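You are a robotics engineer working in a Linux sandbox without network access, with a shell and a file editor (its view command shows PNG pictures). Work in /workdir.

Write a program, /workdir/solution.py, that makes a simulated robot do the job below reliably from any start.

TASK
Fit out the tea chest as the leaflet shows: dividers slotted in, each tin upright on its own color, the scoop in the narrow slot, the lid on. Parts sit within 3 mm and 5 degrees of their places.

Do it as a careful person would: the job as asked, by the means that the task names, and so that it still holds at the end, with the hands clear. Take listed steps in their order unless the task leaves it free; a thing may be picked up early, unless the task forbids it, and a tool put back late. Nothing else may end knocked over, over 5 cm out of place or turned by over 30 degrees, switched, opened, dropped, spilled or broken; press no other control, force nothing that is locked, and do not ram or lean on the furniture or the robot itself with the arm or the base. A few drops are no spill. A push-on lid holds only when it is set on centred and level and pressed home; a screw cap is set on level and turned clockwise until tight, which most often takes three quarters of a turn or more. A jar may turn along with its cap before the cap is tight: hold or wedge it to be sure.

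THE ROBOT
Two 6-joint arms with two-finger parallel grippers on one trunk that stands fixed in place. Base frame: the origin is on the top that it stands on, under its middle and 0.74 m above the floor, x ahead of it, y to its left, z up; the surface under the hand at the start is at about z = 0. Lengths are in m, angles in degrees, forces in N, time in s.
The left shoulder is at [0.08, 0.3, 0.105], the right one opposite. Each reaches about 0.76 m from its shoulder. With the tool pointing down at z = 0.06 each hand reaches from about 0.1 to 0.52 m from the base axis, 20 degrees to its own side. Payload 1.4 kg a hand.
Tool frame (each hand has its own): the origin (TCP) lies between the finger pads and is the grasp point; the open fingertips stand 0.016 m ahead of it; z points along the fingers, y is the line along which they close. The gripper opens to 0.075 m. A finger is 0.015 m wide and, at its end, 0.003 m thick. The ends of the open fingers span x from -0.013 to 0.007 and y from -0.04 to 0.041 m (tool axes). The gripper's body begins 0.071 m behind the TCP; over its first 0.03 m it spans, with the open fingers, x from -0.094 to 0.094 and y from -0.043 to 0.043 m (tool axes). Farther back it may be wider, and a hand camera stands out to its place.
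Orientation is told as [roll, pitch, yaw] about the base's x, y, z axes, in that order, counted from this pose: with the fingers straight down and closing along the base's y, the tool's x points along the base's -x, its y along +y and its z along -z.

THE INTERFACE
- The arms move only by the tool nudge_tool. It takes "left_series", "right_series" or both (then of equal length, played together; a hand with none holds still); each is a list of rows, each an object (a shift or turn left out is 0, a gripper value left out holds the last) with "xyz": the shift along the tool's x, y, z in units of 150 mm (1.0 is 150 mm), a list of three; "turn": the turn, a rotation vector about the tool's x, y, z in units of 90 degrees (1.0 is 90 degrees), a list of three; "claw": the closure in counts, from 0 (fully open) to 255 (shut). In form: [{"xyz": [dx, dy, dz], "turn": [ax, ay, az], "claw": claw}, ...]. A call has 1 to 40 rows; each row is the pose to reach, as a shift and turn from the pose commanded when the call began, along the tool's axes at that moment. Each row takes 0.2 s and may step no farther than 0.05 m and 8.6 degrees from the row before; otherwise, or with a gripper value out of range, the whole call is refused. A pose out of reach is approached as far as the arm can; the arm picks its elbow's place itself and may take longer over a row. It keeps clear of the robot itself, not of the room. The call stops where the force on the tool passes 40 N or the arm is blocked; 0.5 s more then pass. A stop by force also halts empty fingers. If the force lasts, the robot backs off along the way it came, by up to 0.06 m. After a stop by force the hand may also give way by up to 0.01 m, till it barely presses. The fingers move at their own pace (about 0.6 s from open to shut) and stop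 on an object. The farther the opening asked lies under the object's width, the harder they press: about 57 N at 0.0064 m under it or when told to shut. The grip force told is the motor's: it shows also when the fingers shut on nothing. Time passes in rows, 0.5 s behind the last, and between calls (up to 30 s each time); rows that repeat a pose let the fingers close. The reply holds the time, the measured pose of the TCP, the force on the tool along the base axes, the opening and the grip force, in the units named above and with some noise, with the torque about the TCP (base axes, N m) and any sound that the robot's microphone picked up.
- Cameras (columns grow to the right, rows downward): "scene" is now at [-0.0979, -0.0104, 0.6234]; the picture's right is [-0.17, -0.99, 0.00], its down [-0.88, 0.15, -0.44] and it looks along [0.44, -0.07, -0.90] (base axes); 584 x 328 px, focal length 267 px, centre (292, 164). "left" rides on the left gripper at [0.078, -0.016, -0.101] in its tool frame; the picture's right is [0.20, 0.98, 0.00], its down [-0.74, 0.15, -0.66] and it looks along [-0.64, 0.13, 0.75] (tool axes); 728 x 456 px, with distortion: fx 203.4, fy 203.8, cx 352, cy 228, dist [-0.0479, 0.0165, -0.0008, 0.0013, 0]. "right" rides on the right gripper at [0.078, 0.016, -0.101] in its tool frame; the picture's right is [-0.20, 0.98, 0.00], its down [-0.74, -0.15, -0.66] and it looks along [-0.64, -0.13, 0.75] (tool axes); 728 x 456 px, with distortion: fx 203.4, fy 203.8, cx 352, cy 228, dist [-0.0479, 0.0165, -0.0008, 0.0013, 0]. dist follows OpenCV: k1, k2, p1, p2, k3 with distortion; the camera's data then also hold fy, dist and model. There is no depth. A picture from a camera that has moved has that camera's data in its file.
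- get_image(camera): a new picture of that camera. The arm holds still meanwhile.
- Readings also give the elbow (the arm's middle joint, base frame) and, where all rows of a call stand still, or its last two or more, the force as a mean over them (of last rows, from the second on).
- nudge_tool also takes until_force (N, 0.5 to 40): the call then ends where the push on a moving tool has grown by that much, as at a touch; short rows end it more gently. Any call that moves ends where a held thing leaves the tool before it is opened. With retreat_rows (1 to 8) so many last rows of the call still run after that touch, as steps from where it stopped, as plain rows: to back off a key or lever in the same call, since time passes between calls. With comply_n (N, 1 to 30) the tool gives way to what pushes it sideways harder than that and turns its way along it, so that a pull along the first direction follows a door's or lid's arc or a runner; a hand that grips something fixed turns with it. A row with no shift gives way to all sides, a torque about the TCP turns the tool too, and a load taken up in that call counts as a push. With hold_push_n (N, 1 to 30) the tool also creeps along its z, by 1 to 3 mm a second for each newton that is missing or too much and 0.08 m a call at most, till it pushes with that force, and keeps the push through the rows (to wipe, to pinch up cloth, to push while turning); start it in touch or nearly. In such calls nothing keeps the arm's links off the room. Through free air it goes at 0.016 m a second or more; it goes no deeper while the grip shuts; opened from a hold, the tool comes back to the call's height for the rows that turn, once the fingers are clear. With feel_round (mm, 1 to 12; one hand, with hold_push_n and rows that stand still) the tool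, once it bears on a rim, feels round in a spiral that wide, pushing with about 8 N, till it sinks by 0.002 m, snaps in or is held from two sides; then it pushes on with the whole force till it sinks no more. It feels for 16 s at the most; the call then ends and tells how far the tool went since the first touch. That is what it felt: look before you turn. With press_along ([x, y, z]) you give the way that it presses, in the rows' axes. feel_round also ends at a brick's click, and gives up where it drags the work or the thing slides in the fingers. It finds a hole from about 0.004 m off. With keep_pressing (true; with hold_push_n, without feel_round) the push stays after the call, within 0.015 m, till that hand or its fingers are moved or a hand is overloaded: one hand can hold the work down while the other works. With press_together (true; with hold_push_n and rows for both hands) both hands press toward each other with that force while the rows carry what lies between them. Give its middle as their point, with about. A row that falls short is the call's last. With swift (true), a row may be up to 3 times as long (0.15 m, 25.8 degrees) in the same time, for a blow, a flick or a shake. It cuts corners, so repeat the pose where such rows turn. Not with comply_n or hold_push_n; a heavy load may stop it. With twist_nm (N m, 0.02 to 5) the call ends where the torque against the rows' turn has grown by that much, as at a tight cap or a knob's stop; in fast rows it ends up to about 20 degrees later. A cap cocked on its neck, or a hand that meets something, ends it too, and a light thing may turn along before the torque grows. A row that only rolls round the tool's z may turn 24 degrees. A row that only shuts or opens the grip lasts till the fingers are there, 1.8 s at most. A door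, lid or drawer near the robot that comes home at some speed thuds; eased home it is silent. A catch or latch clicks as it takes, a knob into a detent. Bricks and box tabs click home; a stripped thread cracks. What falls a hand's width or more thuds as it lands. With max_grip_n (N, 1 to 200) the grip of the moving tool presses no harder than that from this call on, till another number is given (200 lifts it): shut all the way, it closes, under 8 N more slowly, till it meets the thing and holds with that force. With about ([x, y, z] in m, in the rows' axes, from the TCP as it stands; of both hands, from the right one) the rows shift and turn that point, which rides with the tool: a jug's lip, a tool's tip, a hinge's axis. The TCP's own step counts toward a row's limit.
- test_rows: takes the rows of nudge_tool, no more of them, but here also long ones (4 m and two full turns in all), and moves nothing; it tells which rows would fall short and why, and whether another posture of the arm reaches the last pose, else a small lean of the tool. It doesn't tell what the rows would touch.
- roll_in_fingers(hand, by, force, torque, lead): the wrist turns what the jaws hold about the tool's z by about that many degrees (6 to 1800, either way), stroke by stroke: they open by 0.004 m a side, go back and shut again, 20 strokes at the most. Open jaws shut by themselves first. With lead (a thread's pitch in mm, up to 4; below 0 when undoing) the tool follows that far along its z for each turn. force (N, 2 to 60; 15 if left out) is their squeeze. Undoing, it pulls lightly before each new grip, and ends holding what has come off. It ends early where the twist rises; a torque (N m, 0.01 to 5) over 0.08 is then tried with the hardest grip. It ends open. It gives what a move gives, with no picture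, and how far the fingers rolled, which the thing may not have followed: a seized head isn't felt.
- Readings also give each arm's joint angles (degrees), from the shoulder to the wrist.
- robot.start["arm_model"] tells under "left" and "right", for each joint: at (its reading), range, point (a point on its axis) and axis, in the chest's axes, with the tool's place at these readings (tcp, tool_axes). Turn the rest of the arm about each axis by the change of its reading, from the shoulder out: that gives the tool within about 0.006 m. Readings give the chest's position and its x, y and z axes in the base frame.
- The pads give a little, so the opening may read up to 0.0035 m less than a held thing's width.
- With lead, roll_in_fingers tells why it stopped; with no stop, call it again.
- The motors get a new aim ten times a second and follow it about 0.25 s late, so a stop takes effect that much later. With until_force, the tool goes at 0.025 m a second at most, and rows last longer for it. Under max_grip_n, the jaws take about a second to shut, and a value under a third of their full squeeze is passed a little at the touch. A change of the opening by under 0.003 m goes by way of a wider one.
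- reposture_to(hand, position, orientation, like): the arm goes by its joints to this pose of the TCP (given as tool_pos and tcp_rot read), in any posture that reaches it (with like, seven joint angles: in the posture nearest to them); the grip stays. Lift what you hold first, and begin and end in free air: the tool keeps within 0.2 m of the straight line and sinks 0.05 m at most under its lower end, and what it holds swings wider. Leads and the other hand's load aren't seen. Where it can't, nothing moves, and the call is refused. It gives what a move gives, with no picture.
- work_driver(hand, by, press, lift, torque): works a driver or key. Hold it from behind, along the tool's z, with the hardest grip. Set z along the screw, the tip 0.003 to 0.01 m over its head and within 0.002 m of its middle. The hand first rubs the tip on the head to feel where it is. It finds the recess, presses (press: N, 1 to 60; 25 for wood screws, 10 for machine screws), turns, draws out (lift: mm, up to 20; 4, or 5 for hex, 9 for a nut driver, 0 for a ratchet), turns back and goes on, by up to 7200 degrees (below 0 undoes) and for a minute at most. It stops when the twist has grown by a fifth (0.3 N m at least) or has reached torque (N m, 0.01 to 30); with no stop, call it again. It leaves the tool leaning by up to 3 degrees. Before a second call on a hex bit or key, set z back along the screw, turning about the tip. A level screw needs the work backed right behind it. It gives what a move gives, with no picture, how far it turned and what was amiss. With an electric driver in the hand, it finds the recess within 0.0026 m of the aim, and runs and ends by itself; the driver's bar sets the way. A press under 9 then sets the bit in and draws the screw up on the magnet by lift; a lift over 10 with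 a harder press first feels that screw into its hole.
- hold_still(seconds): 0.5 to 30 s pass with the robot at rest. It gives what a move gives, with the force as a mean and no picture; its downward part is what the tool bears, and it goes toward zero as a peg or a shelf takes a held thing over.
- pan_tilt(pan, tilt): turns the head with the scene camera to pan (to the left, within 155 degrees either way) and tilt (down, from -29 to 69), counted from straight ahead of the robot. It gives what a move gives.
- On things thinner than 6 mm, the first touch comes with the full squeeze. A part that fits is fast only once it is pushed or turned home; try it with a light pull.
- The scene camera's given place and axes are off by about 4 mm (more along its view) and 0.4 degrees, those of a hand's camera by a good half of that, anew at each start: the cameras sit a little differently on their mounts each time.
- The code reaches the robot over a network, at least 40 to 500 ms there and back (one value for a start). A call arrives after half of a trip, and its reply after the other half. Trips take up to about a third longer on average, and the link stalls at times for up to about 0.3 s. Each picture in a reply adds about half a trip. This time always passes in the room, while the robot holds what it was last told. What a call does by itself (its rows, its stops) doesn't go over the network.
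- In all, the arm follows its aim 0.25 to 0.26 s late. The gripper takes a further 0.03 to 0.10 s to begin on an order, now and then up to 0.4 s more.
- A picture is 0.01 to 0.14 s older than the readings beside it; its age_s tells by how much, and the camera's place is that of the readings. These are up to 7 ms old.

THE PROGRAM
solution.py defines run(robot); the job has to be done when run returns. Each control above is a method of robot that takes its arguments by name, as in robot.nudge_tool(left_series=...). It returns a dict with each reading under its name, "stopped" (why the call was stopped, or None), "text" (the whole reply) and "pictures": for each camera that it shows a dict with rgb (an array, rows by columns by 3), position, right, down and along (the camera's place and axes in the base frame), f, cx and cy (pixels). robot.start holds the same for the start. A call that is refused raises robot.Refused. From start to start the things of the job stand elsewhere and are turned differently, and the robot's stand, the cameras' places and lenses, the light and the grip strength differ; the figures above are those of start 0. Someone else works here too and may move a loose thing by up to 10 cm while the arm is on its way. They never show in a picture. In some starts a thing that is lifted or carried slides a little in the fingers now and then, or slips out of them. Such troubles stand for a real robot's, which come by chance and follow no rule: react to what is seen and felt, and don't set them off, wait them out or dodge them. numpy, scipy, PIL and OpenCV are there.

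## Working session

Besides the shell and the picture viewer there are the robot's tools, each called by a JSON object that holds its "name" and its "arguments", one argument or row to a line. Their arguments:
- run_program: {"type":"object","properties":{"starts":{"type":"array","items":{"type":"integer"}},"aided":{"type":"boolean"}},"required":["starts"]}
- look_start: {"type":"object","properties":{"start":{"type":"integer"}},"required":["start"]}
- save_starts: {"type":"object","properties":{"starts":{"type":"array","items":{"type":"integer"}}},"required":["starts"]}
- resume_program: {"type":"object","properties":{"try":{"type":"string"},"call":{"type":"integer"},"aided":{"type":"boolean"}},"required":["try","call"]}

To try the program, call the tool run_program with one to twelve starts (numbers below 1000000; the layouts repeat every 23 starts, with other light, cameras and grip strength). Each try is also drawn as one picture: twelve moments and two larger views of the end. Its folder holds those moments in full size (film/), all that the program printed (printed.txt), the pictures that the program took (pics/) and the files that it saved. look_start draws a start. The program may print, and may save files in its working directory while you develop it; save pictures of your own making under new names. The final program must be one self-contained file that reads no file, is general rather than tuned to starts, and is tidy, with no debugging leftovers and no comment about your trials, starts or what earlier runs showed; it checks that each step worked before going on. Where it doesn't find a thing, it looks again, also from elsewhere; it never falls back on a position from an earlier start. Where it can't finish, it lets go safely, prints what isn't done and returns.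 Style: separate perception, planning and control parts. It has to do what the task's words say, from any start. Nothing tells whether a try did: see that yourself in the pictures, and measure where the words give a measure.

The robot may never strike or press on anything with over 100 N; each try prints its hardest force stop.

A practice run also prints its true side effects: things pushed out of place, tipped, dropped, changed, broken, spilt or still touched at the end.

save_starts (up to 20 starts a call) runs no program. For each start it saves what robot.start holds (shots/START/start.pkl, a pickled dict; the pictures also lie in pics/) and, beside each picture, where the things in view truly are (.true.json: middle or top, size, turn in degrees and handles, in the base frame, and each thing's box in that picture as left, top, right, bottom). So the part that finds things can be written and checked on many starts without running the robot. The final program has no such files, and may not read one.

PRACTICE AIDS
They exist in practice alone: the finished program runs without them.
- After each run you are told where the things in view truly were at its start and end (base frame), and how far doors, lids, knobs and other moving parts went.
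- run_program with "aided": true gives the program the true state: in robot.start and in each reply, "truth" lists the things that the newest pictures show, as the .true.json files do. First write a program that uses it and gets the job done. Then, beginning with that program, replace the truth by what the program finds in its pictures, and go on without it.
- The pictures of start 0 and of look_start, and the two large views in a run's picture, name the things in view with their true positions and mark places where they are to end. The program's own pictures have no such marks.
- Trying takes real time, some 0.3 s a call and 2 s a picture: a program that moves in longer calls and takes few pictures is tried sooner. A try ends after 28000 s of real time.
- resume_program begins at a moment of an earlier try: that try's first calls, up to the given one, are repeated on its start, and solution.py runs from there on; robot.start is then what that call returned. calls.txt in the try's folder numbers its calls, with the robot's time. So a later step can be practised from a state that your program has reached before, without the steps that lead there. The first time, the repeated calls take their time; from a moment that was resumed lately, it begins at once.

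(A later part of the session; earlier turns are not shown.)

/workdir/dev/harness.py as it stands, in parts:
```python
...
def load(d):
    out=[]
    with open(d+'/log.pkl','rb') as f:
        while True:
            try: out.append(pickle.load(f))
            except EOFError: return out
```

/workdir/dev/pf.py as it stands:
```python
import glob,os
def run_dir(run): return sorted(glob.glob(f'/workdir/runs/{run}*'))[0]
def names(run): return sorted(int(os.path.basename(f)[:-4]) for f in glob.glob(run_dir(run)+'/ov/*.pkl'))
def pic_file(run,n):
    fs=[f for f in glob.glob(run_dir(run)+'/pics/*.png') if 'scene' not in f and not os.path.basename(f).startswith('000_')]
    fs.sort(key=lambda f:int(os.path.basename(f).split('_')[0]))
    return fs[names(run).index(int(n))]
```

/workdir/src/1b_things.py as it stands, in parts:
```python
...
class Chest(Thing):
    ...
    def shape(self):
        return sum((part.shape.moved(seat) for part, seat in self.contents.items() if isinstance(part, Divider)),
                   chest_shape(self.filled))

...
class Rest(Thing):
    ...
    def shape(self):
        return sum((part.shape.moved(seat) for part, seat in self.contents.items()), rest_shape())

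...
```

```bash
cd /workdir; awk '/== blue/,/== red/' runs/029_start2/trace.txt | grep -v "free vs" | cut -c1-190 | tail -n +18 | head -130
```

```text
    [119] blue tin r0.04 sup 0.65 n 54 d [0.3 1.1 1.8] [ 0.1 -1.3 -0.8]
  width 0.0456 held vs plan [-1.1 -0.3 -0.5] [0.  0.2 0.7] [55. 40. 65. 63. -1. -6.]
  plan blue tin -1  1.65
  seat [ 15.   6. 110.  54.   8.  38.]
    [122] held 0.42 n 39 | 0.45 n 41 [-0.1 -0.  -0.4] [-0.   0.6  0. ] | 0.54 n 49 [ 0.8 -0.  -2. ] [-0.  -0.1  0. ]
    [122] chest r0 sup 0.60 n 951 d [ 1.2  1.8 -0.6] [0.5 0.1 0.1]
    [122] chest r0.04 sup 0.60 n 951 d [ 1.2  1.8 -0.6] [0.5 0.1 0.1]
    [122] chest r0.13 sup 0.60 n 951 d [ 1.2  1.8 -0.6] [0.5 0.1 0.1]
    [124] held 0.48 n 45 | 0.50 n 45 [-0.2 -0.  -0.4] [0.  1.1 0. ] | 0.50 n 47 [ 0.6 -0.  -1.4] [-0.   0.2  0. ]
    [124] chest r0 sup 0.54 n 888 d [-0.2 -0.2  0.1] [0.2 0.1 0. ]
    [124] chest r0.04 sup 0.54 n 890 d [-0.2 -0.2  0.1] [0.2 0.1 0. ]
    [124] chest r0.13 sup 0.54 n 890 d [-0.2 -0.2  0.1] [0.2 0.1 0. ]
    [126] held 0.43 n 41 | 0.49 n 47 [ 0.  -0.  -0.5] [-0.   0.4  0. ] | 0.55 n 52 [ 0.6 -0.  -1.5] [-0.   0.1  0. ]
    [126] chest r0 sup 0.60 n 863 d [ 0.1  0.1 -0.3] [0.1 0.2 0. ]
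    [126] chest r0.04 sup 0.60 n 862 d [ 0.1  0.1 -0.3] [0.1 0.2 0. ]
    [126] chest r0.13 sup 0.60 n 862 d [ 0.1  0.1 -0.3] [0.1 0.2 0. ]
   line [-0.28  1.05 -0.53] [-0.18 -0.13 -0.08] top -0.4 chest [ 301. -273.] 6.2
    [128] held 0.39 n 36 | 0.50 n 46 [-0.1 -0.  -0.7] [-0.  1.  0.] | 0.62 n 55 [ 0.9 -0.  -2.4] [-0.   0.4  0. ]
    [128] chest r0 sup 0.59 n 822 d [-0.2 -0.8 -0.2] [ 0.1  0.2 -0.2]
    [128] chest r0.01 sup 0.59 n 820 d [-0.2 -0.8 -0.2] [ 0.1  0.2 -0.2]
   sink 30 [ 1.12  0.24 -0.02] [-0.21 -0.15 -0.08] top 0.1 chest [ 301.1 -273.8] 6.0
    [130] held 0.57 n 32 | 0.69 n 38 [-0.3 -0.  -0.4] [-0.  -1.1  0. ] | 0.79 n 39 [ 1.8 -0.  -3.6] [-0.   1.9  0. ]
    [130] chest r0 sup 0.58 n 707 d [-0.   0.  -0.2] [ 0.1  0.1 -0. ]
    [130] chest r0.01 sup 0.58 n 712 d [-0.   0.  -0.2] [ 0.1  0.1 -0. ]
   sink 3 [ 1.54 -0.09  1.36] [-0.17 -0.1  -0.07] top 1.4 chest [ 301.2 -273.7] 6.0
    [132] held 0.57 n 32 | 0.61 n 35 [-0.4 -0.  -0.4] [-0. -1.  0.] | 0.81 n 42 [ 1.6 -0.  -3.3] [-0.   1.9  0. ]
    [132] chest r0 sup 0.56 n 696 d [ 0.  -0.5  0.4] [0.1 0.1 0. ]
    [132] chest r0.01 sup 0.56 n 696 d [ 0.  -0.5  0.4] [0.1 0.1 0. ]
   centre [-1.17 -0.35 -0.33] [-0.03  0.1  -0.4 ] top -0.3 chest [ 301.3 -274.2] 6.0
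    [134] held 0.58 n 31 | 0.66 n 35 [-0.3 -0.  -0.4] [-0. -1.  0.] | 0.83 n 41 [ 1.5 -0.  -3.2] [-0.   1.8  0. ]
    [134] chest r0 sup 0.58 n 707 d [-0.   1.8 -0. ] [0.1 0.1 0.2]
    [134] chest r0.01 sup 0.57 n 706 d [-0.   1.8 -0.1] [0.1 0.1 0.2]
   centre [-0.4  -1.01 -0.31] [-0.07  0.04 -0.42] top -0.3 chest [ 301.1 -272.8] 6.2
    [136] held 0.56 n 28 | 0.70 n 35 [-0.3 -0.  -0.5] [-0.  -0.9  0. ] | 0.85 n 40 [ 1.4  0.  -3. ] [-0.   1.3  0. ]
    [136] chest r0 sup 0.58 n 674 d [-0.3 -0.3 -0. ] [ 0.   0.1 -0.1]
    [136] chest r0.01 sup 0.58 n 675 d [-0.3 -0.3 -0. ] [ 0.   0.1 -0.1]
   home [-0.41 -0.05 -1.98] [-0.14 -0.02 -0.26] top -1.9 chest [ 301.2 -273.2] 6.2
    [139] chest r0 sup 0.58 n 856 d [ 0.2 -0.6  0.3] [ 0.  -0.  -0.1]
    [139] chest r0.04 sup 0.58 n 854 d [ 0.2 -0.6  0.3] [ 0.  -0.  -0.1]
    [139] chest r0.13 sup 0.58 n 854 d [ 0.2 -0.6  0.3] [ 0.  -0.  -0.1]
    [139] blue tin within sup 0.77 n 59 [-0.53  2.95 -0.14] [0.1 0.  0. ]
  PLACED [-0.53  2.95 -0.14] [0.14 0.05 0.03]
  plan blue tin -1  1.64
    [141] chest r0 sup 0.58 n 957 d [-0.6  0.1 -0.1] [-0.   0.1  0.2]
    [141] chest r0.04 sup 0.58 n 958 d [-0.6  0.1 -0.1] [-0.   0.1  0.2]
    [141] chest r0.13 sup 0.58 n 958 d [-0.6  0.1 -0.1] [-0.   0.1  0.2]
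    [141] blue tin within sup 0.50 n 43 [-0.63  3.   -0.1 ] [-0.   0.1  0. ]
  PLACED [-0.63  3.   -0.1 ] [-0.01  0.11  0.  ]
    [143] chest r0 sup 0.56 n 875 d [-0.2  0.1  0.2] [-0.1  0.  -0.1]
    [143] chest r0.04 sup 0.57 n 879 d [-0.2  0.1  0.2] [-0.1  0.  -0.1]
    [143] chest r0.13 sup 0.57 n 879 d [-0.2  0.1  0.2] [-0.1  0.  -0.1]
    [143] blue tin within sup 0.47 n 41 [-0.83  2.92 -0.18] [-0.   0.1 -0. ]
    [146] chest r0 sup 0.59 n 807 d [ 0.3 -0.1  0.3] [-0.1 -0.1 -0.1]
    [146] chest r0.04 sup 0.59 n 806 d [ 0.3 -0.1  0.3] [-0.1 -0.1 -0.1]
    [146] chest r0.13 sup 0.59 n 806 d [ 0.3 -0.1  0.3] [-0.1 -0.1 -0.1]
    [146] blue tin within sup 0.38 n 25 [-0.87  2.15 -0.13] [ 0.   0.1 -0.1]
  width 0.0456 held vs plan [ 0.8 -0.7  0.2] [-0.  -0.1 -0.1] [ 21.  16. 100.  65.   0. -30.]
  plan blue tin -1  0.72
  seat [17. 18. 97. 65.  0. -4.]
    [149] held 0.59 n 49 | 0.60 n 50 [-0.4  0.   0.2] [-0.  -0.4  0. ] | 0.69 n 58 [-1.6  0.   1.7] [-0.   0.5  0. ]
    [149] chest r0 sup 0.54 n 914 d [-1.3  0.1  0.3] [-0.1  0.2  0.1]
    [149] chest r0.04 sup 0.54 n 914 d [-1.3  0.1  0.3] [-0.1  0.2  0.1]
    [149] chest r0.13 sup 0.54 n 914 d [-1.3  0.1  0.3] [-0.1  0.2  0.1]
    [151] held 0.51 n 41 | 0.56 n 47 [-0.3  0.   0.1] [ 0.   2.6 -0. ] | 0.70 n 61 [-2.1  0.   2.6] [-0.   0.7  0. ]
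    [151] chest r0 sup 0.55 n 919 d [ 1.3 -0.4  0.3] [-0.  -0.3 -0. ]
    [151] chest r0.04 sup 0.55 n 918 d [ 1.3 -0.4  0.3] [-0.  -0.3 -0. ]
    [151] chest r0.13 sup 0.55 n 918 d [ 1.3 -0.4  0.3] [-0.  -0.3 -0. ]
    [153] held 0.42 n 34 | 0.55 n 46 [-0.3  0.   0.1] [-0.   2.5  0. ] | 0.61 n 54 [-1.8  0.   2.1] [-0.   0.8  0. ]
     MOVED 1
    [153] chest r0 sup 0.58 n 893 d [-0.4  0.2  0.1] [ 0. -0.  0.]
    [153] chest r0.04 sup 0.58 n 893 d [-0.4  0.2  0.1] [ 0. -0.  0.]
    [153] chest r0.13 sup 0.58 n 893 d [-0.4  0.2  0.1] [ 0. -0.  0.]
   line [-2.17 -0.82 -0.75] [-0.24  2.5  -0.06] top 0.3 chest [ 300.8 -273.4] 6.3
    [155] held 0.55 n 46 | 0.56 n 48 [-0.1  0.   0.1] [-0.   0.3  0. ] | 0.67 n 59 [-1.5  0.   2.1] [-0.  -1.6  0. ]
    [155] chest r0 sup 0.60 n 923 d [ 0.5  0.4 -0.3] [ 0.1 -0.1 -0.1]
   line [-0.88 -0.34 -1.01] [-0.03  0.15  0.01] top -1.0 chest [ 301.  -273.2] 6.2
    [157] held 0.46 n 40 | 0.50 n 44 [-0.   0.   0.1] [-0.   0.5  0. ] | 0.54 n 48 [-1.2  0.   1.6] [-0.  -1.2  0. ]
    [157] chest r0 sup 0.58 n 874 d [-0.  -0.4 -0.3] [-0.  -0.1 -0.1]
    [157] chest r0.01 sup 0.58 n 875 d [-0.  -0.4 -0.3] [-0.  -0.1 -0.1]
   sink 30 [-0.21 -0.    1.25] [-0.06  0.1   0.06] top 1.3 chest [ 300.8 -273.5] 6.2
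    [159] held 0.66 n 43 | 0.66 n 43 [-0.   0.   0.1] [ 0.   0.2 -0. ] | 0.67 n 44 [-0.2  0.   0.3] [ 0.  0. -0.]
    [159] chest r0 sup 0.58 n 771 d [-0.   0.2  0.2] [-0.   0.1  0.1]
    [159] chest r0.01 sup 0.58 n 771 d [-0.   0.2  0.2] [-0.   0.1  0.1]
   sink 3 [-1.32  0.01  0.67] [-0.1   0.19  0.06] top 0.8 chest [ 300.9 -273.3] 6.3
    [161] held 0.64 n 45 | 0.67 n 46 [-0.   0.   0.1] [0.  0.1 0. ] | 0.64 n 45 [-0.2  0.   0.3] [0. 0. 0.]
    [161] chest r0 sup 0.59 n 773 d [ 0.2 -0.3 -0.1] [ 0.   0.  -0.1]
    [161] chest r0.01 sup 0.59 n 773 d [ 0.2 -0.3 -0.1] [ 0.   0.  -0.1]
   centre [ 1.32 -0.21  0.62] [-0.13 -0.01  0.06] top 0.7 chest [ 301.1 -273.6] 6.2
    [163] held 0.69 n 45 | 0.69 n 45 [-0.  0.  0.] [ 0.   0.1 -0. ] | 0.67 n 44 [-0.1  0.   0.1] [ 0.   0.1 -0. ]
    [163] chest r0 sup 0.59 n 764 d [0.2 0.  0.4] [ 0.  -0.1 -0.1]
    [163] chest r0.01 sup 0.59 n 764 d [0.2 0.  0.4] [ 0.  -0.1 -0.1]
   centre [-0.89 -0.02 -0.37] [-0.11  0.14  0.06] top -0.3 chest [ 301.1 -273.6] 6.1
    [165] held 0.66 n 42 | 0.68 n 43 [ 0.  0. -0.] [0.  0.2 0. ] | 0.68 n 43 [ 0.1  0.  -0.1] [0.  0.3 0. ]
    [165] chest r0 sup 0.62 n 770 d [-0.3 -0.  -0.3] [0. 0. 0.]
   home [-1.85  0.01  0.41] [-0.12 -0.03  0.03] top 0.5 chest [ 300.9 -273.7] 6.1
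    [168] chest r0 sup 0.57 n 892 d [-0.3  0.1  0.3] [-0. -0.  0.]
    [168] chest r0.04 sup 0.57 n 893 d [-0.3  0.1  0.3] [-0. -0.  0.]
    [168] chest r0.13 sup 0.57 n 893 d [-0.3  0.1  0.3] [-0. -0.  0.]
    [168] blue tin within sup 0.53 n 47 [ 0.11  0.53 -0.09] [-0.   0.1 -0.1]
  PLACED [ 0.11  0.53 -0.09] [-0.01  0.08 -0.12]
== green tin
  plan green tin -1  0.85
    [170] green tin r0 sup 0.70 n 73 d [ 0.5 -2.9  0.6] [-0.1  0.5  0.2]
    [170] green tin r0.04 sup 0.71 n 76 d [ 0.3 -2.9  0.9] [-0.3  0.7  0.2]
    [172] green tin r0 sup 0.79 n 85 d [-0.6  0.4 -0.3] [0.5 0.6 0.2]
    [175] green tin r0 sup 0.75 n 62 d [-0.4 -0.6 -0.4] [0.4 0.5 0.1]
  width 0.0456 held vs plan [-0.7 -0.4  0.8] [ 0.   0.1 -0.1] [ 50.  28.  84.  68.  -0. -40.]
  plan green tin -1  0.52
  seat [ 19.   5. 112.  62.  -0.  -2.]
    [178] held 0.75 n 61 | 0.72 n 60 [0.2 0.  0.2] [ 0.   0.3 -0. ] | 0.74 n 61 [0.1 0.  0.4] [ 0.   0.2 -0. ]
    [178] chest r0 sup 0.64 n 902 d [ 0.3  0.2 -0.4] [-0.   0.1  0.1]
    [180] held 0.74 n 61 | 0.75 n 62 [0.3 0.  0.1] [-0.   0.1 -0. ] | 0.73 n 60 [ 0.4  0.  -0.2] [-0.   0.3 -0. ]
    [180] chest r0 sup 0.66 n 887 d [ 0.   0.  -0.4] [-0.1  0.2  0.1]
    [182] held 0.71 n 58 | 0.71 n 60 [ 0.3  0.  -0.1] [-0.   0.3 -0. ] | 0.69 n 57 [ 0.6  0.  -0.7] [-0.   0.5  0. ]
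    [182] chest r0 sup 0.66 n 886 d [-0.1 -0.2 -0.4] [-0.1  0.2 -0. ]
   line [-1.41 -0.52 -1.78] [-0.04  0.49  0.5 ] top -1.6 chest [ 301.4 -273.1] 6.2
    [184] held 0.69 n 57 | 0.72 n 59 [ 0.3  0.  -0.1] [-0.   0.5 -0. ] | 0.73 n 60 [ 0.7  0.  -0.8] [-0.   0.6 -0. ]
    [184] chest r0 sup 0.66 n 900 d [-0.2 -0.3 -0.2] [-0.   0.1 -0. ]
   line [ 0.73 -0.09 -1.18] [-0.07  0.01 -0.07] top -1.1 chest [ 301.5 -273.3] 6.2
    [186] held 0.60 n 49 | 0.67 n 56 [0.3 0.  0. ] [-0.   0.8  0. ] | 0.65 n 54 [ 0.8  0.  -0.7] [-0.   1.1  0. ]
    [186] chest r0 sup 0.66 n 857 d [-0.1  0.5 -0.3] [0.  0.1 0. ]
   sink 30 [0.12 0.33 0.27] [-0.09 -0.    0.02] top 0.3 chest [ 301.5 -273. ] 6.2
    [188] held 0.60 n 38 | 0.68 n 44 [ 0.3  0.  -0.1] [-0.  1.  0.] | 0.67 n 44 [ 1.2  0.  -1.5] [-0.   1.9  0. ]
    [188] chest r0 sup 0.68 n 765 d [ 0.1 -0.4 -0. ] [-0.   0.1 -0.1]
   sink 3 [-1.48  0.88 -0.37] [-0.09  0.08  0.07] top -0.3 chest [ 301.7 -273.2] 6.1
    [190] held 0.60 n 42 | 0.70 n 47 [ 0.2  0.  -0.1] [-0.   0.4  0. ] | 0.69 n 48 [ 1.   0.  -1.6] [-0.   1.2 -0. ]
    [190] chest r0 sup 0.60 n 758 d [-0.1 -1.  -0.1] [-0.   0.1 -0.1]
   centre [ 2.75 -0.21  0.55] [-0.11 -0.35  0.19] top 0.7 chest [ 301.9 -274. ] 6.0
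    [192] held 0.58 n 38 | 0.66 n 44 [0.3 0.  0. ] [-0.   1.2  0. ] | 0.73 n 48 [ 0.8  0.  -0.9] [-0.   1.5  0. ]
    [192] chest r0 sup 0.67 n 776 d [0.2 0.4 0.4] [0.1 0.  0.1]
```

```bash
cd /workdir; awk '/== scoop/,/SETBACK/' runs/029_start2/trace.txt | grep -v "free vs" | cut -c1-200 | head -70
```

```text
== scoop
  plan scoop -1 relay 5.9
    [322] scoop r0 sup 0.94 n 135 d [ 2.2 -5.7 -1.1] [-2.1 -1.1  0.8]
    [324] scoop r0 sup 0.92 n 143 d [ 0.4  0.4 -0.9] [-0.1 -1.6 -0.4]
    [327] scoop r0 sup 0.97 n 92 d [-0.1 -0.3  0.1] [-0.4 -1.   0.1]
  width 0.0133 held vs plan [-0.8 -0.2 -1. ] [-0.3 -0.   0. ] [ 36.  20. 107.  59.  -2.  23.]
  plan scoop -1 relay 5.82
    [330] held 0.94 n 89 | 0.95 n 89 [ 0.1  0.1 -0.1] [-0.   1.   0.1] | 0.96 n 91 [ 0.1  0.1 -0.5] [-0.   0.4  0.1]
  plan scoop -1  2.24
    [336] scoop r0 sup 0.94 n 144 d [ 1.2 -0.1  0.4] [ 1.5  1.  -0.2]
    [338] scoop r0 sup 0.75 n 107 d [ 0.4 -0.6  0.9] [ 0.3  0.2 -0.1]
    [341] scoop r0 sup 1.00 n 48 d [ 1.9 -1.  -1.2] [-0.4  0.4  0. ]
  width 0.0133 held vs plan [-1.3 -0.9  1.1] [-0.  -0.1 -0.1] [55. 29. 91. 59. -0. 55.]
  plan scoop -1  2.72
  seat [ -5.   9. 118.  54.   0. -11.]
    [344] held 0.86 n 40 | 0.87 n 41 [-0.  -0.   0.2] [ 0.  -1.4 -0. ] | 0.84 n 40 [-0.2 -0.   1.9] [ 0.   0.3 -0. ]
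    [344] chest r0 sup 0.79 n 312 d [ 1.   0.7 -0.8] [0.4 0.2 0.1]
    [346] held 0.51 n 23 | 0.78 n 36 [-0.2 -0.  -0.1] [-0.   2.6  0. ] | 0.82 n 39 [ 0.3  0.  -3.2] [-0.  -0.4  0. ]
     MOVED 1
    [346] chest r0 sup 0.73 n 296 d [-0.2  0.3 -0.2] [0.2 0.  0.1]
    [348] held 0.70 n 33 | 0.63 n 29 [-0.1 -0.  -0.1] [-0.   0.6  0. ] | 0.74 n 35 [ 0.5  0.  -3.1] [-0.  -3.4  0. ]
    [348] chest r0 sup 0.79 n 245 d [ 0.6 -0.  -0. ] [ 0.  -0.3 -0.1]
   line [ 1.37 -0.6   0.62] [0.13 0.16 0.09] top 0.8 chest [ 304.  -271.5] 5.5
    [350] held 0.62 n 28 | 0.76 n 36 [ 0.7 -0.   0.2] [ 0. -5.  0.] | 0.85 n 42 [ 0.3 -0.   3.1] [ 0.  -2.5 -0. ]
    [350] chest r0 sup 0.77 n 212 d [ 0.   0.2 -0.1] [ 0.1 -0.1  0.1]
   sink 30 [0.61 0.49 0.24] [-0.02 -0.   -0.04] top 0.2 chest [ 303.8 -271.5] 5.6
    [352] held 0.33 n 14 | 0.66 n 30 [0.3 0.  0.2] [-0.  -3.6  0. ] | 0.78 n 37 [0.1 0.  2.3] [-0.  -1.9  0. ]
     MOVED 1
    [352] chest r0 sup 0.73 n 128 d [-0.  -0.2  0.2] [-0.1 -0.1  0. ]
   sink 3 [ 1.54  0.25 -0.07] [ 0.11 -3.54 -0.19] top 4.6 chest [ 303.6 -271.6] 5.6
    [354] held 0.58 n 27 | 0.74 n 35 [0.4 0.  0.2] [ 0.  -1.6  0. ] | 0.77 n 38 [ 0.  -0.   2.6] [ 0.   0.7 -0. ]
    [354] chest r0 sup 0.74 n 305 d [-0.6  0.4  0.3] [ 0.1  0.1 -0.1]
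    [356] held 0.60 n 28 | 0.78 n 37 [ 0.4 -0.   0.1] [ 0.  -1.6  0. ] | 0.87 n 43 [-0.1 -0.   2.8] [ 0.   0.7 -0. ]
    [356] chest r0 sup 0.78 n 278 d [ 0.3 -0.4 -0.5] [0. 0. 0.]
   line [ 0.35 -0.02  0.98] [ 0.06 -0.14  0.29] top 1.2 chest [ 303.8 -271.8] 5.5
    [358] held 0.61 n 28 | 0.80 n 38 [0.4 0.  0.2] [ 0.  -1.5  0. ] | 0.87 n 43 [-0.  -0.   2.5] [0.  0.7 0. ]
    [358] chest r0 sup 0.74 n 238 d [0.  0.3 0.1] [ 0.1 -0.1  0. ]
   sink 30 [-0.75  1.43 -0.58] [-0.03  0.19  0.06] top -0.3 chest [ 303.6 -271.7] 5.5
    [360] held 0.79 n 37 | 0.81 n 38 [0.1 0.  0.2] [-0. -0.  0.] | 0.84 n 40 [-0.2  0.   2.1] [-0.   1.6  0. ]
    [360] chest r0 sup 0.72 n 145 d [ 0.3 -0.9  0.4] [-0.2 -0.5 -0. ]
   sink 3 [ 0.24  1.01 -0.35] [ 0.13  0.46 -0.11] top 0.3 chest [ 303.2 -272.2] 5.5
    [362] held 0.70 n 33 | 0.79 n 37 [0.1 0.  0.1] [-0.  -0.1  0. ] | 0.84 n 40 [-0.1  0.   1.6] [-0.   1.1  0. ]
    [362] chest r0 sup 0.71 n 134 d [ 0.5  0.3 -0.1] [-0.1 -0.3  0. ]
   home [-0.22  1.16 -0.08] [ 0.13  0.48 -0.14] top 0.6 chest [ 303.2 -271.7] 5.5
    [365] chest r0 sup 0.80 n 303 d [-0.4 -0.4  0.1] [ 0.2  0.2 -0.1]
    [365] scoop within sup 0.76 n 74 [-0.03  3.2  -0.14] [-0.1  0.1 -0.4]
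  PLACED [-0.03  3.2  -0.14] [-0.07  0.06 -0.41]
  plan scoop -1  inf
  SETBACK no arm can bring the scoop to its place
```

```bash
cd /workdir; python3 -c "
import json
d=json.load(open('shots/1/pics/000_scene.true.json'))
print(d.keys()); 
for t in d['things'][:4]: print(t)
"; cat dev/harness.py; cat dev/ov.py; ls runs/029_start2 | head; du -sh runs; df -h /workdir | tail -1
```

```text
dict_keys(['time_s', 'things'])
{'name': 'tea chest', 'centre': [0.378, 0.193, 0.023], 'size': [0.19, 0.177, 0.046], 'yaw': -163.0, 'tilt': 0, 'foot_top_z': [0.0, 0.046], 'box': [271, 105, 336, 167]}
{'name': 'long divider', 'centre': [0.2, -0.03, 0.027], 'size': [0.172, 0.005, 0.038], 'yaw': -83.0, 'tilt': 0, 'foot_top_z': [0.008, 0.046], 'box': [327, 199, 400, 226]}
{'name': 'short divider', 'centre': [0.164, -0.035, 0.027], 'size': [0.115, 0.005, 0.038], 'yaw': -83.0, 'tilt': 0, 'foot_top_z': [0.008, 0.046], 'box': [335, 216, 387, 236]}
{'name': 'short divider', 'centre': [0.128, -0.039, 0.027], 'size': [0.115, 0.005, 0.038], 'yaw': -83.0, 'tilt': 0, 'foot_top_z': [0.008, 0.046], 'box': [332, 230, 385, 251]}
import pickle, time, numpy as np
class Spy:
    """Wraps the robot and records every call."""
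    def __init__(s,robot):
        s._r=robot; s.start=robot.start; s.Refused=robot.Refused
        s._f=open('log.pkl','wb'); s._n=0; s._dump('start',{},robot.start)
    def _dump(s,name,kw,r):
        r=dict(r); r['pictures']={c:{k:v for k,v in p.items() if k!='rgb'} for c,p in r.get('pictures',{}).items()}
        pickle.dump((s._n,name,kw,r),s._f); s._f.flush()
    def note(s,tag,data):
        pickle.dump((s._n,'note',tag,data),s._f); s._f.flush()
    def __getattr__(s,name):
        f=getattr(s._r,name)
        def g(**kw):
            s._n+=1
            r=f(**kw); s._dump(name,kw,r)
            for l in r.get('text','').split('\n'):
                if any(w in l.lower() for w in ('sound','heard','stopped','reach','left the')): print(f'  !! {s._n}',l[:200])
            return r
        return g
def load(d):
    out=[]
    with open(d+'/log.pkl','rb') as f:
        while True:
            try: out.append(pickle.load(f))
            except EOFError: return out
import sys,glob,cv2,numpy as np
d=sys.argv[1]; names=sys.argv[2].split(','); cols=int(sys.argv[3]) if len(sys.argv)>3 else 2; sc=float(sys.argv[4]) if len(sys.argv)>4 else .6
crop=[int(x) for x in sys.argv[5].split(',')] if len(sys.argv)>5 else None
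ims=[]
for n in names:
    im=cv2.imread(glob.glob(f'/workdir/runs/{d}*/ov/{int(n):03d}.jpg')[0])
    if crop: im=im[crop[1]:crop[3],crop[0]:crop[2]].copy(); cv2.putText(im,n,(4,20),0,.7,(0,255,255),2)
    ims.append(cv2.resize(im,None,fx=sc,fy=sc,interpolation=cv2.INTER_AREA))
while len(ims)%cols: ims.append(ims[0]*0)
cv2.imwrite('/workdir/view/a.png',np.vstack([np.hstack(ims[i:i+cols]) for i in range(0,len(ims),cols)]))
calls.txt
film
film.png
log.pkl
ov
pics
printed.txt
solution.py
trace.txt
2.5G	runs
/dev/vda        252G  4.6G   77G   6% /
```

```bash
cd /workdir; awk '/== scoop/,/real time/' runs/029_start1/trace.txt | grep -v "free vs" | cut -c1-200 | head -120
```

```text
== scoop
  plan scoop -1 relay 6.13
    [298] scoop r0 sup 0.07 n 17 d [ 1.9 -1.9  6.2] [ 1.9  0.3 -2.3]
    [298] scoop r0.04 sup 0.26 n 41 d [  0.9 -12.9  -6.3] [ -1.   -4.8 162.9]
    [298] scoop r0.13 sup 0.26 n 34 d [  85.6 -111.9   11.6] [ -3.9   1.8 124.7]
  SETBACK the scoop isn't where it was
  find 303 {'sco': np.float64(0.88)}
  find 310 {'sco': np.float64(0.88)}
  find 312 {}
  plan scoop -1 relay 6.33
    [315] scoop r0 sup 0.05 n 11 d [ 0.9 -1.5 -2.8] [-0.5  0.   1.3]
    [315] scoop r0.04 sup 0.31 n 41 d [ 21.2 -50.   13.4] [  0.5   2.3 156.8]
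    [315] scoop r0.13 sup 0.32 n 33 d [ 55.9 -75.7   2.4] [  2.   -3.6 -39.6]
  SETBACK the scoop isn't where it was
  find 320 {'sco': np.float64(0.9)}
  find 327 {'sco': np.float64(0.9)}
  find 329 {}
  plan scoop -1 relay 6.33
    [332] scoop r0 sup 0.10 n 11 d [-2.9  0.8 -1.9] [-0.7  0.2  2.4]
    [332] scoop r0.04 sup 0.36 n 57 d [-26.8 -22.6   0.1] [ -5.3  -6.4 158.3]
    [332] scoop r0.13 sup 0.36 n 49 d [  45.3 -155.5    1.7] [ -3.7  -3.2 -74. ]
  SETBACK the scoop isn't where it was
  find 337 {'sco': np.float64(0.88)}
  find 344 {'sco': np.float64(0.88)}
  find 346 {'sco': np.float64(0.88)}
  find 348 {'sco': np.float64(0.88)}
  find 350 {}
  plan scoop 1  2.54
    [352] scoop r0 sup 0.99 n 155 d [2.  5.2 2.2] [ 1.2 -0.6  0.2]
    [354] scoop r0 sup 0.89 n 149 d [-0.  -0.2  1.6] [-3.2 -0.5 -0.1]
    [357] scoop r0 sup 0.93 n 90 d [1.1 3.1 1.5] [-0.2 -0.6 -0.1]
  width 0.0131 held vs plan [-0.3 -0.1 -1.2] [-0.6 -0.1  0.8] [  79.   -5.  135.   50.   -0. -105.]
  plan scoop 1  2.91
  seat [ -5.  21. 102.  56.   1. -25.]
    [360] held 0.66 n 63 | 0.79 n 75 [ 0.1 -0.  -0.5] [-0.   0.5 -0.1] | 0.84 n 78 [ 0.1 -0.1 -2.1] [-0.  -1.4 -0.1]
    [360] chest r0 sup 0.73 n 262 d [ 0.5 -1.9 -0.7] [-0.2 -0.4  0.1]
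    [362] held 0.69 n 65 | 0.78 n 73 [ 0.1 -0.1 -0.4] [-0.   0.5 -0.1] | 0.87 n 81 [ 0.1 -0.1 -2.1] [ 0.  -1.3 -0.1]
    [362] chest r0 sup 0.81 n 237 d [-0.1 -0.1 -0.1] [-0.1 -0.2 -0. ]
    [364] held 0.74 n 70 | 0.88 n 83 [ 0.1 -0.1 -0.5] [-0.   0.3 -0.1] | 0.86 n 81 [ 0.1 -0.1 -2.1] [ 0.  -1.5 -0.1]
    [364] chest r0 sup 0.84 n 216 d [ 0.  -0.   0.6] [ 0. -0.  0.]
   line [ 0.44  0.13 -1.33] [-0.11  0.    0.16] top -1.3 chest [392.4 194.9] -160.8
    [366] held 0.64 n 59 | 0.79 n 71 [ 0.1 -0.1 -0.4] [-0.   0.3 -0.1] | 0.78 n 73 [ 0.1 -0.1 -2.3] [ 0.  -1.8 -0.1]
    [366] chest r0 sup 0.85 n 210 d [ 0.1  0.2 -0.3] [-0.  -0.2 -0. ]
   sink 30 [ 0.35 -0.74  0.69] [-0.02 -0.05 -0.01] top 0.8 chest [392.6 194.8] -160.9
    [368] held 0.70 n 64 | 0.77 n 72 [ 0.1 -0.1 -0.3] [-0.   1.1 -0.1] | 0.83 n 75 [ 0.1 -0.1 -1.8] [ 0.  -0.9 -0. ]
    [368] chest r0 sup 0.80 n 151 d [-0.4 -0.8 -0.4] [-0.1  0.1 -0. ]
   sink 3 [-0.41  2.22  0.99] [ 0.74 -0.23  0.  ] top 1.5 chest [392.6 195.4] -160.9
    [370] held 0.64 n 60 | 0.78 n 73 [ 0.1 -0.1 -0.3] [ 0.   1.3 -0. ] | 0.78 n 71 [ 0.1 -0.1 -2. ] [ 0.  -1.2 -0.1]
    [370] chest r0 sup 0.77 n 146 d [ 0.1 -0.1 -0.1] [-0.1 -0.  -0. ]
   centre [-0.45  2.26  0.95] [ 0.79 -0.15  0.04] top 1.4 chest [392.6 195.3] -160.9
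    [372] held 0.67 n 60 | 0.76 n 72 [ 0.1 -0.1 -0.3] [-0.   1.4 -0. ] | 0.81 n 73 [ 0.  -0.1 -2. ] [ 0.  -1.3 -0.1]
    [372] chest r0 sup 0.76 n 147 d [-0.1 -0.6 -0. ] [-0.1  0.   0.1]
   centre [-0.62  3.08  0.48] [ 1.51 -0.31  0.09] top 1.3 chest [392.5 195.6] -160.9
    [374] held 0.67 n 62 | 0.76 n 71 [ 0.  -0.1 -0.3] [ 0.   1.2 -0. ] | 0.80 n 72 [ 0.  -0.1 -2.1] [ 0.  -1.5 -0. ]
    [374] chest r0 sup 0.75 n 143 d [ 0.1 -0.6 -0. ] [-0.2  0.1  0.1]
   centre [-0.75  3.58  0.21] [ 2.23 -0.16  0.03] top 1.0 chest [392.3 195.7] -160.8
    [376] held 0.68 n 62 | 0.72 n 68 [ 0.  -0.  -0.3] [-0.  1. -0.] | 0.75 n 67 [-0.  -0.  -2.1] [ 0.  -1.6 -0. ]
    [376] chest r0 sup 0.81 n 153 d [-0.1 -0.7 -0. ] [-0.2  0.3  0.1]
   centre [-0.8   4.22  0.32] [ 3.28 -0.12 -0.02] top 1.3 chest [392.  195.8] -160.8
    [378] held 0.66 n 60 | 0.77 n 70 [ 0.  -0.  -0.4] [-0.   0.7 -0. ] | 0.75 n 67 [-0.1 -0.  -1.9] [-0.  -1.4 -0. ]
    [378] chest r0 sup 0.78 n 148 d [-0.2 -0.8  0.1] [-0.2  0.4  0.1]
   centre [-0.76  4.8   0.39] [ 4.29 -0.24 -0.11] top 1.8 chest [391.6 195.9] -160.7
    [380] held 0.62 n 58 | 0.73 n 66 [-0.  -0.  -0.4] [-0.   0.2 -0. ] | 0.73 n 68 [-0.  -0.  -2.6] [ 0.  -2.5 -0. ]
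    [380] chest r0 sup 0.79 n 142 d [-0.1 -0.2 -0.9] [-0.2  0.2  0. ]
   home [-0.91  5.46  1.98] [ 4.65 -0.01 -0.56] top 3.2 chest [391.6 195.7] -160.6
    [383] chest r0 sup 0.87 n 278 d [0.3 1.  1.5] [ 0.7 -0.4 -0.3]
    [383] scoop within sup 0.28 n 48 [-0.45  2.7   0.  ] [-0.  -0.  -1.5]
  SETBACK the scoop isn't where it was
  find 388 {'che': 1.39}
  plan scoop 1  4.33
    [394] chest r0 sup 0.30 n 92 d [-1.   0.6  1.1] [-2.1 -1.5 -0.4]
    [394] chest r0.04 sup 0.49 n 210 d [-4.7  7.6  0.4] [ 0.1 -0.2 -0.7]
    [394] chest r0.13 sup 0.49 n 210 d [-4.7  7.6  0.4] [ 0.1 -0.2 -0.7]
  SETBACK the chest isn't where it was
  find 399 {'che': np.float64(1.28)}
  plan scoop 1  4.33
    [405] chest r0 sup 0.19 n 84 d [-1.   1.1  1.9] [-1.7 -0.8 -0.8]
    [405] chest r0.04 sup 0.50 n 207 d [-12.2   7.7   0.5] [ 0.   0.  -0.8]
    [405] chest r0.13 sup 0.50 n 207 d [-12.2   7.7   0.5] [ 0.   0.  -0.8]
  SETBACK the chest isn't where it was
  find 410 {'che': np.float64(1.15)}
  plan scoop 1  4.33
    [416] chest r0 sup 0.18 n 84 d [-1.   1.2  2.1] [-1.6 -0.8 -0.7]
    [416] chest r0.04 sup 0.58 n 255 d [-8.5  7.6  0.5] [ 0.1 -0.3 -0.7]
    [416] chest r0.13 sup 0.58 n 255 d [-8.5  7.6  0.5] [ 0.1 -0.3 -0.7]
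    [416] scoop within sup 0.32 n 44 [-1.    2.6   0.01] [ 0.  -0.  -1.4]
  SETBACK the scoop isn't where it was
  find 421 {'che': 1.4}
  plan scoop 1  4.33
    [427] chest r0 sup 0.21 n 76 d [1.1 1.  3. ] [-1.9  1.2 -1.2]
    [427] chest r0.04 sup 0.60 n 256 d [-9.3  7.1 -0.1] [ 0.  -0.2 -0.6]
    [427] chest r0.13 sup 0.60 n 256 d [-9.3  7.1 -0.1] [ 0.  -0.2 -0.6]
    [427] scoop within sup 0.33 n 45 [-0.88  2.73  0.01] [ 0.  -0.  -1.5]
  SETBACK the scoop isn't where it was
  find 432 {'sco': np.float64(0.91)}
  plan scoop -1 relay 7.22
    [438] scoop r0 sup 0.25 n 28 d [4.7 1.1 4.1] [-0.9 -1.1 -1.5]
    [438] scoop r0.04 sup 0.23 n 27 d [ 6.2 -0.1  5.8] [-2.1 -1.6 -2.4]
    [438] scoop r0.13 sup 0.23 n 27 d [ 6.2 -0.1  5.8] [-2.1 -1.6 -2.4]
  SETBACK the scoop isn't where it was
  find 443 {'sco': np.float64(0.77)}
  find 450 {'sco': np.float64(0.77)}
  find 452 {}
  plan scoop -1 relay 6.32
    [455] scoop r0 sup 0.11 n 15 d [-2.7  2.4 -1.8] [-0.3  0.3  0.1]
    [455] scoop r0.04 sup 0.15 n 20 d [-18.7   3.6  -1.6] [-0.4 -0.3 -0.8]
    [455] scoop r0.13 sup 0.30 n 32 d [ 12.7 -78.   -1.5] [ -4.2  -0.7 159.1]
  SETBACK the scoop isn't where it was
  find 460 {'sco': np.float64(0.78)}
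  find 467 {'sco': np.float64(0.78)}
  find 469 {}
  plan scoop -1 relay 6.32
    [472] scoop r0 sup 0.08 n 12 d [-4.8  1.3 -1.3] [ 0.1 -0.4 -0.2]
    [472] scoop r0.04 sup 0.40 n 68 d [-22.1 -27.5   5.2] [ -4.6  -8.  158.1]
    [472] scoop r0.13 sup 0.30 n 43 d [  1.  -59.3   0.6] [  3.    2.8 157.8]
  SETBACK the scoop isn't where it was
  find 477 {'sco': np.float64(0.78)}
  find 484 {'sco': np.float64(0.79)}
  find 486 {'sco': np.float64(0.88)}
  find 488 {'sco': np.float64(0.88)}
```

```bash
cd /workdir; cat dev/zoom.py; python3 dev/ov.py 029_start1 368,378,383,416 2 1.0 380,200,1130,760
```

```text
import sys,glob,cv2,numpy as np
from pf import *
d=sys.argv[1]; names=sys.argv[2].split(','); cols=int(sys.argv[3]); sc=float(sys.argv[4]); crop=[int(x) for x in sys.argv[5].split(',')] if len(sys.argv)>5 else None
ims=[]
for n in names:
    f=pic_file(d,n); im=cv2.imread(f)
    if 'scene' not in f: im=im[::-1,::-1]
    if crop: im=im[crop[1]:crop[3],crop[0]:crop[2]]
    im=cv2.resize(im,None,fx=sc,fy=sc,interpolation=cv2.INTER_CUBIC); cv2.putText(im,n,(4,20),0,.7,(0,255,255),2); ims.append(im)
while len(ims)%cols: ims.append(ims[0]*0)
cv2.imwrite('/workdir/view/a.png',np.vstack([np.hstack(ims[i:i+cols]) for i in range(0,len(ims),cols)]))
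```

View /workdir/view/a.png

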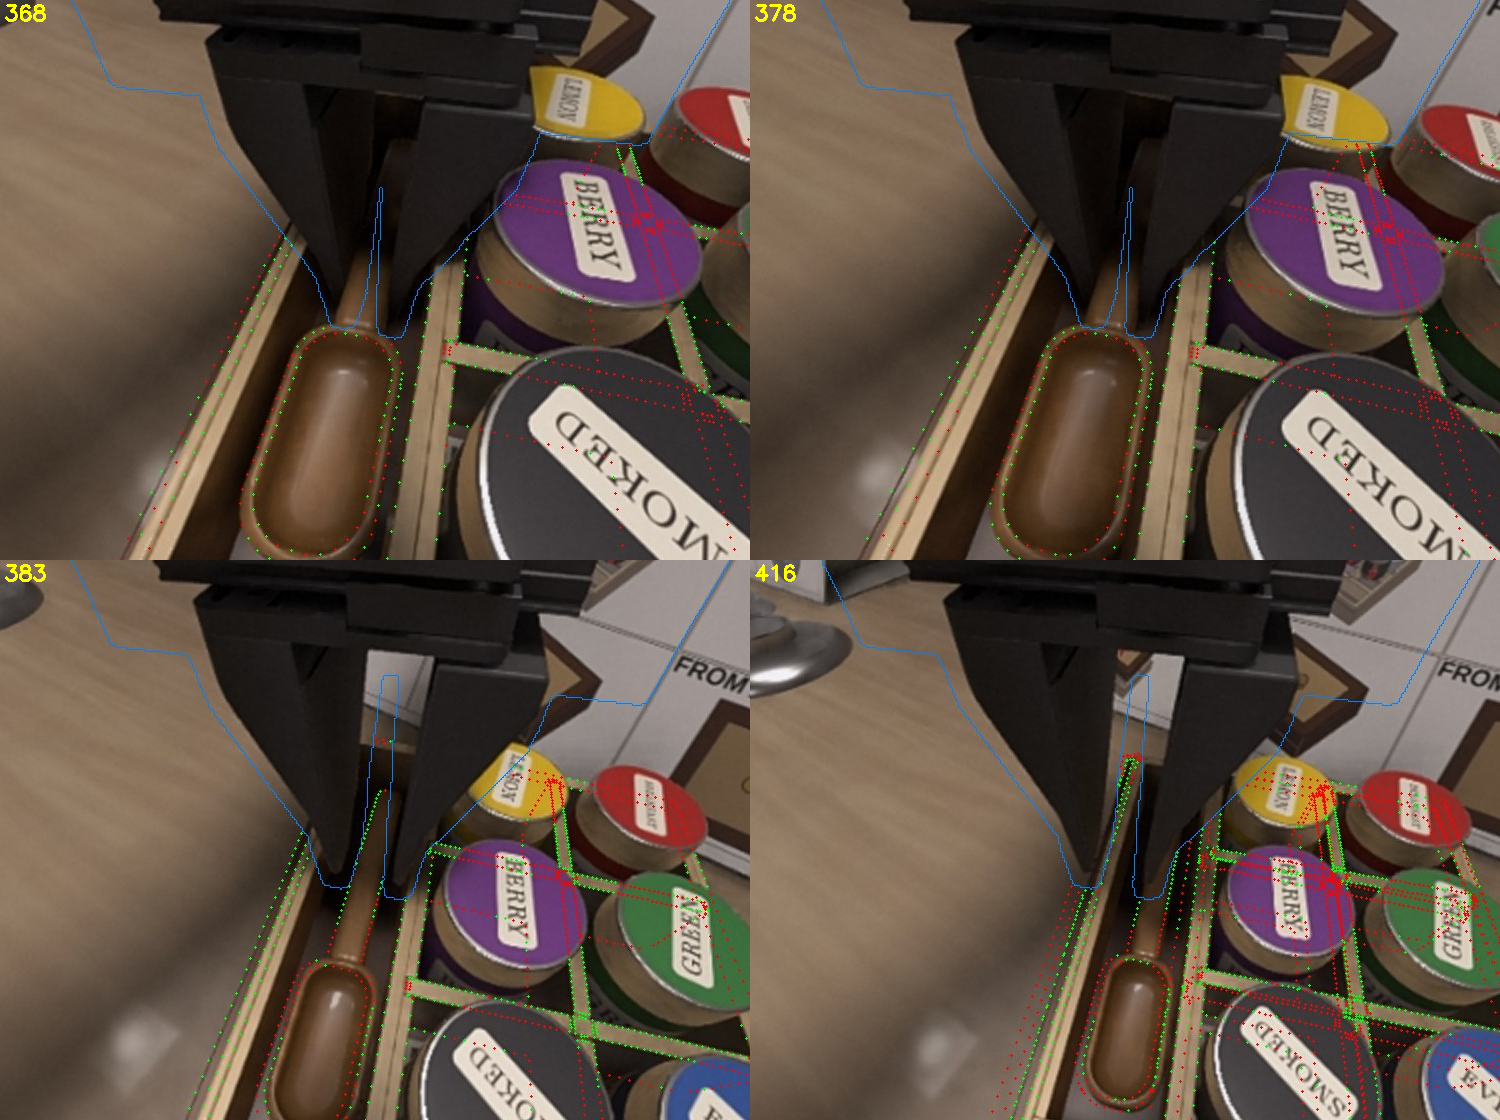

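```bash
cd /workdir; ls runs/029_start1/pics | head -30 | tr '\n' ' '; python3 dev/zoom.py 029_start1 6,8,10,298 2 1.3 0,0,584,328
```

```text
000_left.json 000_left.png 000_right.json 000_right.png 000_scene.json 000_scene.png 008_scene.json 008_scene.png 010_scene.json 010_scene.png 012_scene.json 012_scene.png 016_left.json 016_left.png 019_left.json 019_left.png 022_left.json 022_left.png 025_left.json 025_left.png 031_right.json 031_right.png 038_left.json 038_left.png 041_left.json 041_left.png 044_left.json 044_left.png 048_left.json 048_left.png Traceback (most recent call last):
  File "/workdir/dev/zoom.py", line 6, in <module>
    f=pic_file(d,n); im=cv2.imread(f)
  File "/workdir/dev/pf.py", line 7, in pic_file
    return fs[names(run).index(int(n))]
              ~~~~~~~~~~~~~~~~^^^^^^^^
ValueError: 6 is not in list
```

View /workdir/view/a.png

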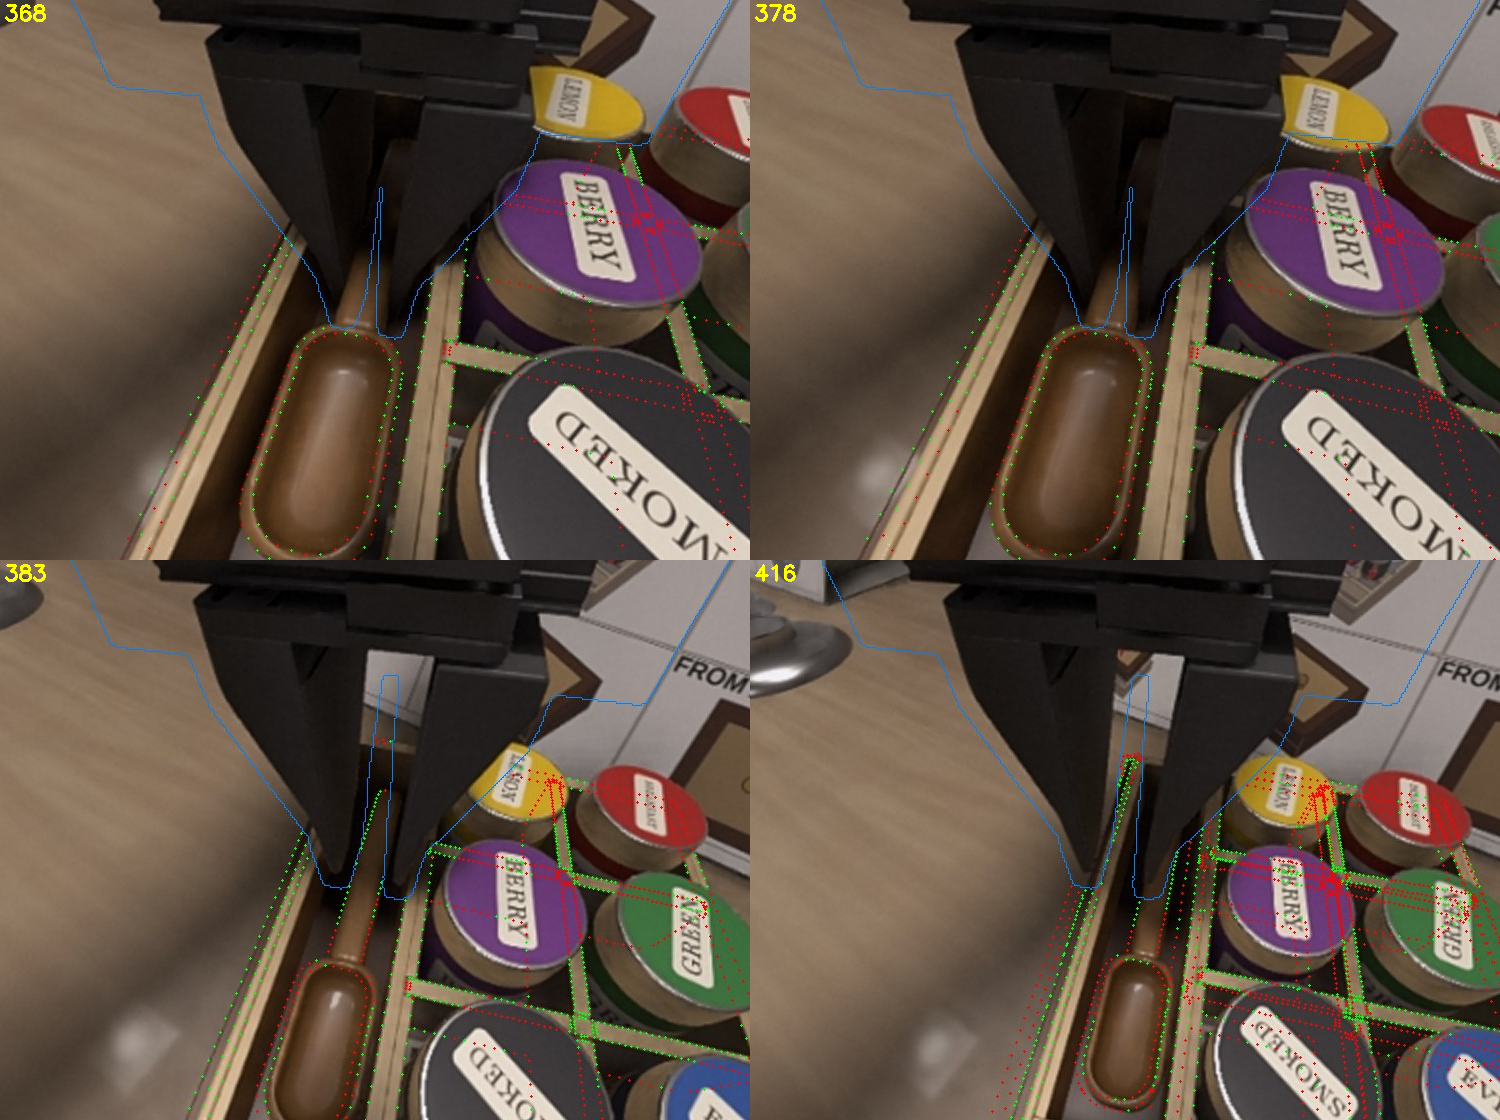

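```bash
cd /workdir/dev; cat pf.py; python3 -c "
from pf import *
print(names('029_start1')[:20])"; cd ..; head -20 runs/029_start1/calls.txt | cut -c1-120; head -12 runs/029_start1/trace.txt | cut -c1-200
```

```text
import glob,os
def run_dir(run): return sorted(glob.glob(f'/workdir/runs/{run}*'))[0]
def names(run): return sorted(int(os.path.basename(f)[:-4]) for f in glob.glob(run_dir(run)+'/ov/*.pkl'))
def pic_file(run,n):
    fs=[f for f in glob.glob(run_dir(run)+'/pics/*.png') if 'scene' not in f and not os.path.basename(f).startswith('000_')]
    fs.sort(key=lambda f:int(os.path.basename(f).split('_')[0]))
    return fs[names(run).index(int(n))]
[13, 15, 17, 19, 23, 28, 30, 33, 36, 38, 40, 42, 44, 46, 48, 50, 52, 54, 56, 58]
1 1.0 s reposture_to
2 8.2 s nudge_tool
3 9.3 s reposture_to
4 17.1 s nudge_tool
5 18.7 s pan_tilt
6 19.0 s get_image
7 20.8 s pan_tilt
8 21.1 s get_image
9 23.2 s pan_tilt
10 23.5 s get_image
11 48.9 s nudge_tool
12 51.4 s nudge_tool
13 51.7 s get_image
14 58.7 s nudge_tool
15 59.0 s get_image
16 65.2 s nudge_tool
17 65.5 s get_image
18 71.2 s nudge_tool
19 71.5 s get_image
20 79.4 s nudge_tool
  find 006 {'che': 1.19, 'lid': 1.16, 'div': 0.8, 'blu': 0.98, 'gre': 0.97, 'red': 0.98, 'bla': 1.05, 'pur': 0.94, 'yel': 1.0, 'sco': 0.89}
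  find 013 {'div': 0.8, 'sco': 0.89}
  find 015 {'div': 0.8}
  find 017 {'div': 0.8}
  find 019 {'div': 0.8}
  find 023 {}
== long divider
  plan long divider 1  0.04
    [028] divider rest r0 sup 0.17 n 160 d [ 0.1  2.6 -5.8] [1.5 1.9 1.7]
    [028] divider rest r0.04 sup 0.81 n 520 d [-22.3   9.2   5.1] [-1.6  2.   1.7]
    [028] long divider within sup 0.79 n 188 [-0.43 -0.03  0.02] [-0.  0. -0.]
    [030] divider rest r0 sup 0.82 n 545 d [-0.  -0.3 -0.2] [-0.1  0.3 -0. ]
```

```bash
cd /workdir; python3 -c "
import cv2,numpy as np
from dev.pf import *
fs=['runs/029_start1/pics/%s_scene.png'%n for n in ('008','010','012')]
ims=[cv2.resize(cv2.imread(f),None,fx=1.3,fy=1.3,interpolation=cv2.INTER_CUBIC) for f in fs]
ims.append(cv2.resize(cv2.imread(pic_file('029_start1',298))[::-1,::-1],ims[0].shape[1::-1]))
cv2.imwrite('view/a.png',np.vstack([np.hstack(ims[:2]),np.hstack(ims[2:])]))"
```

```text
(no output)
```

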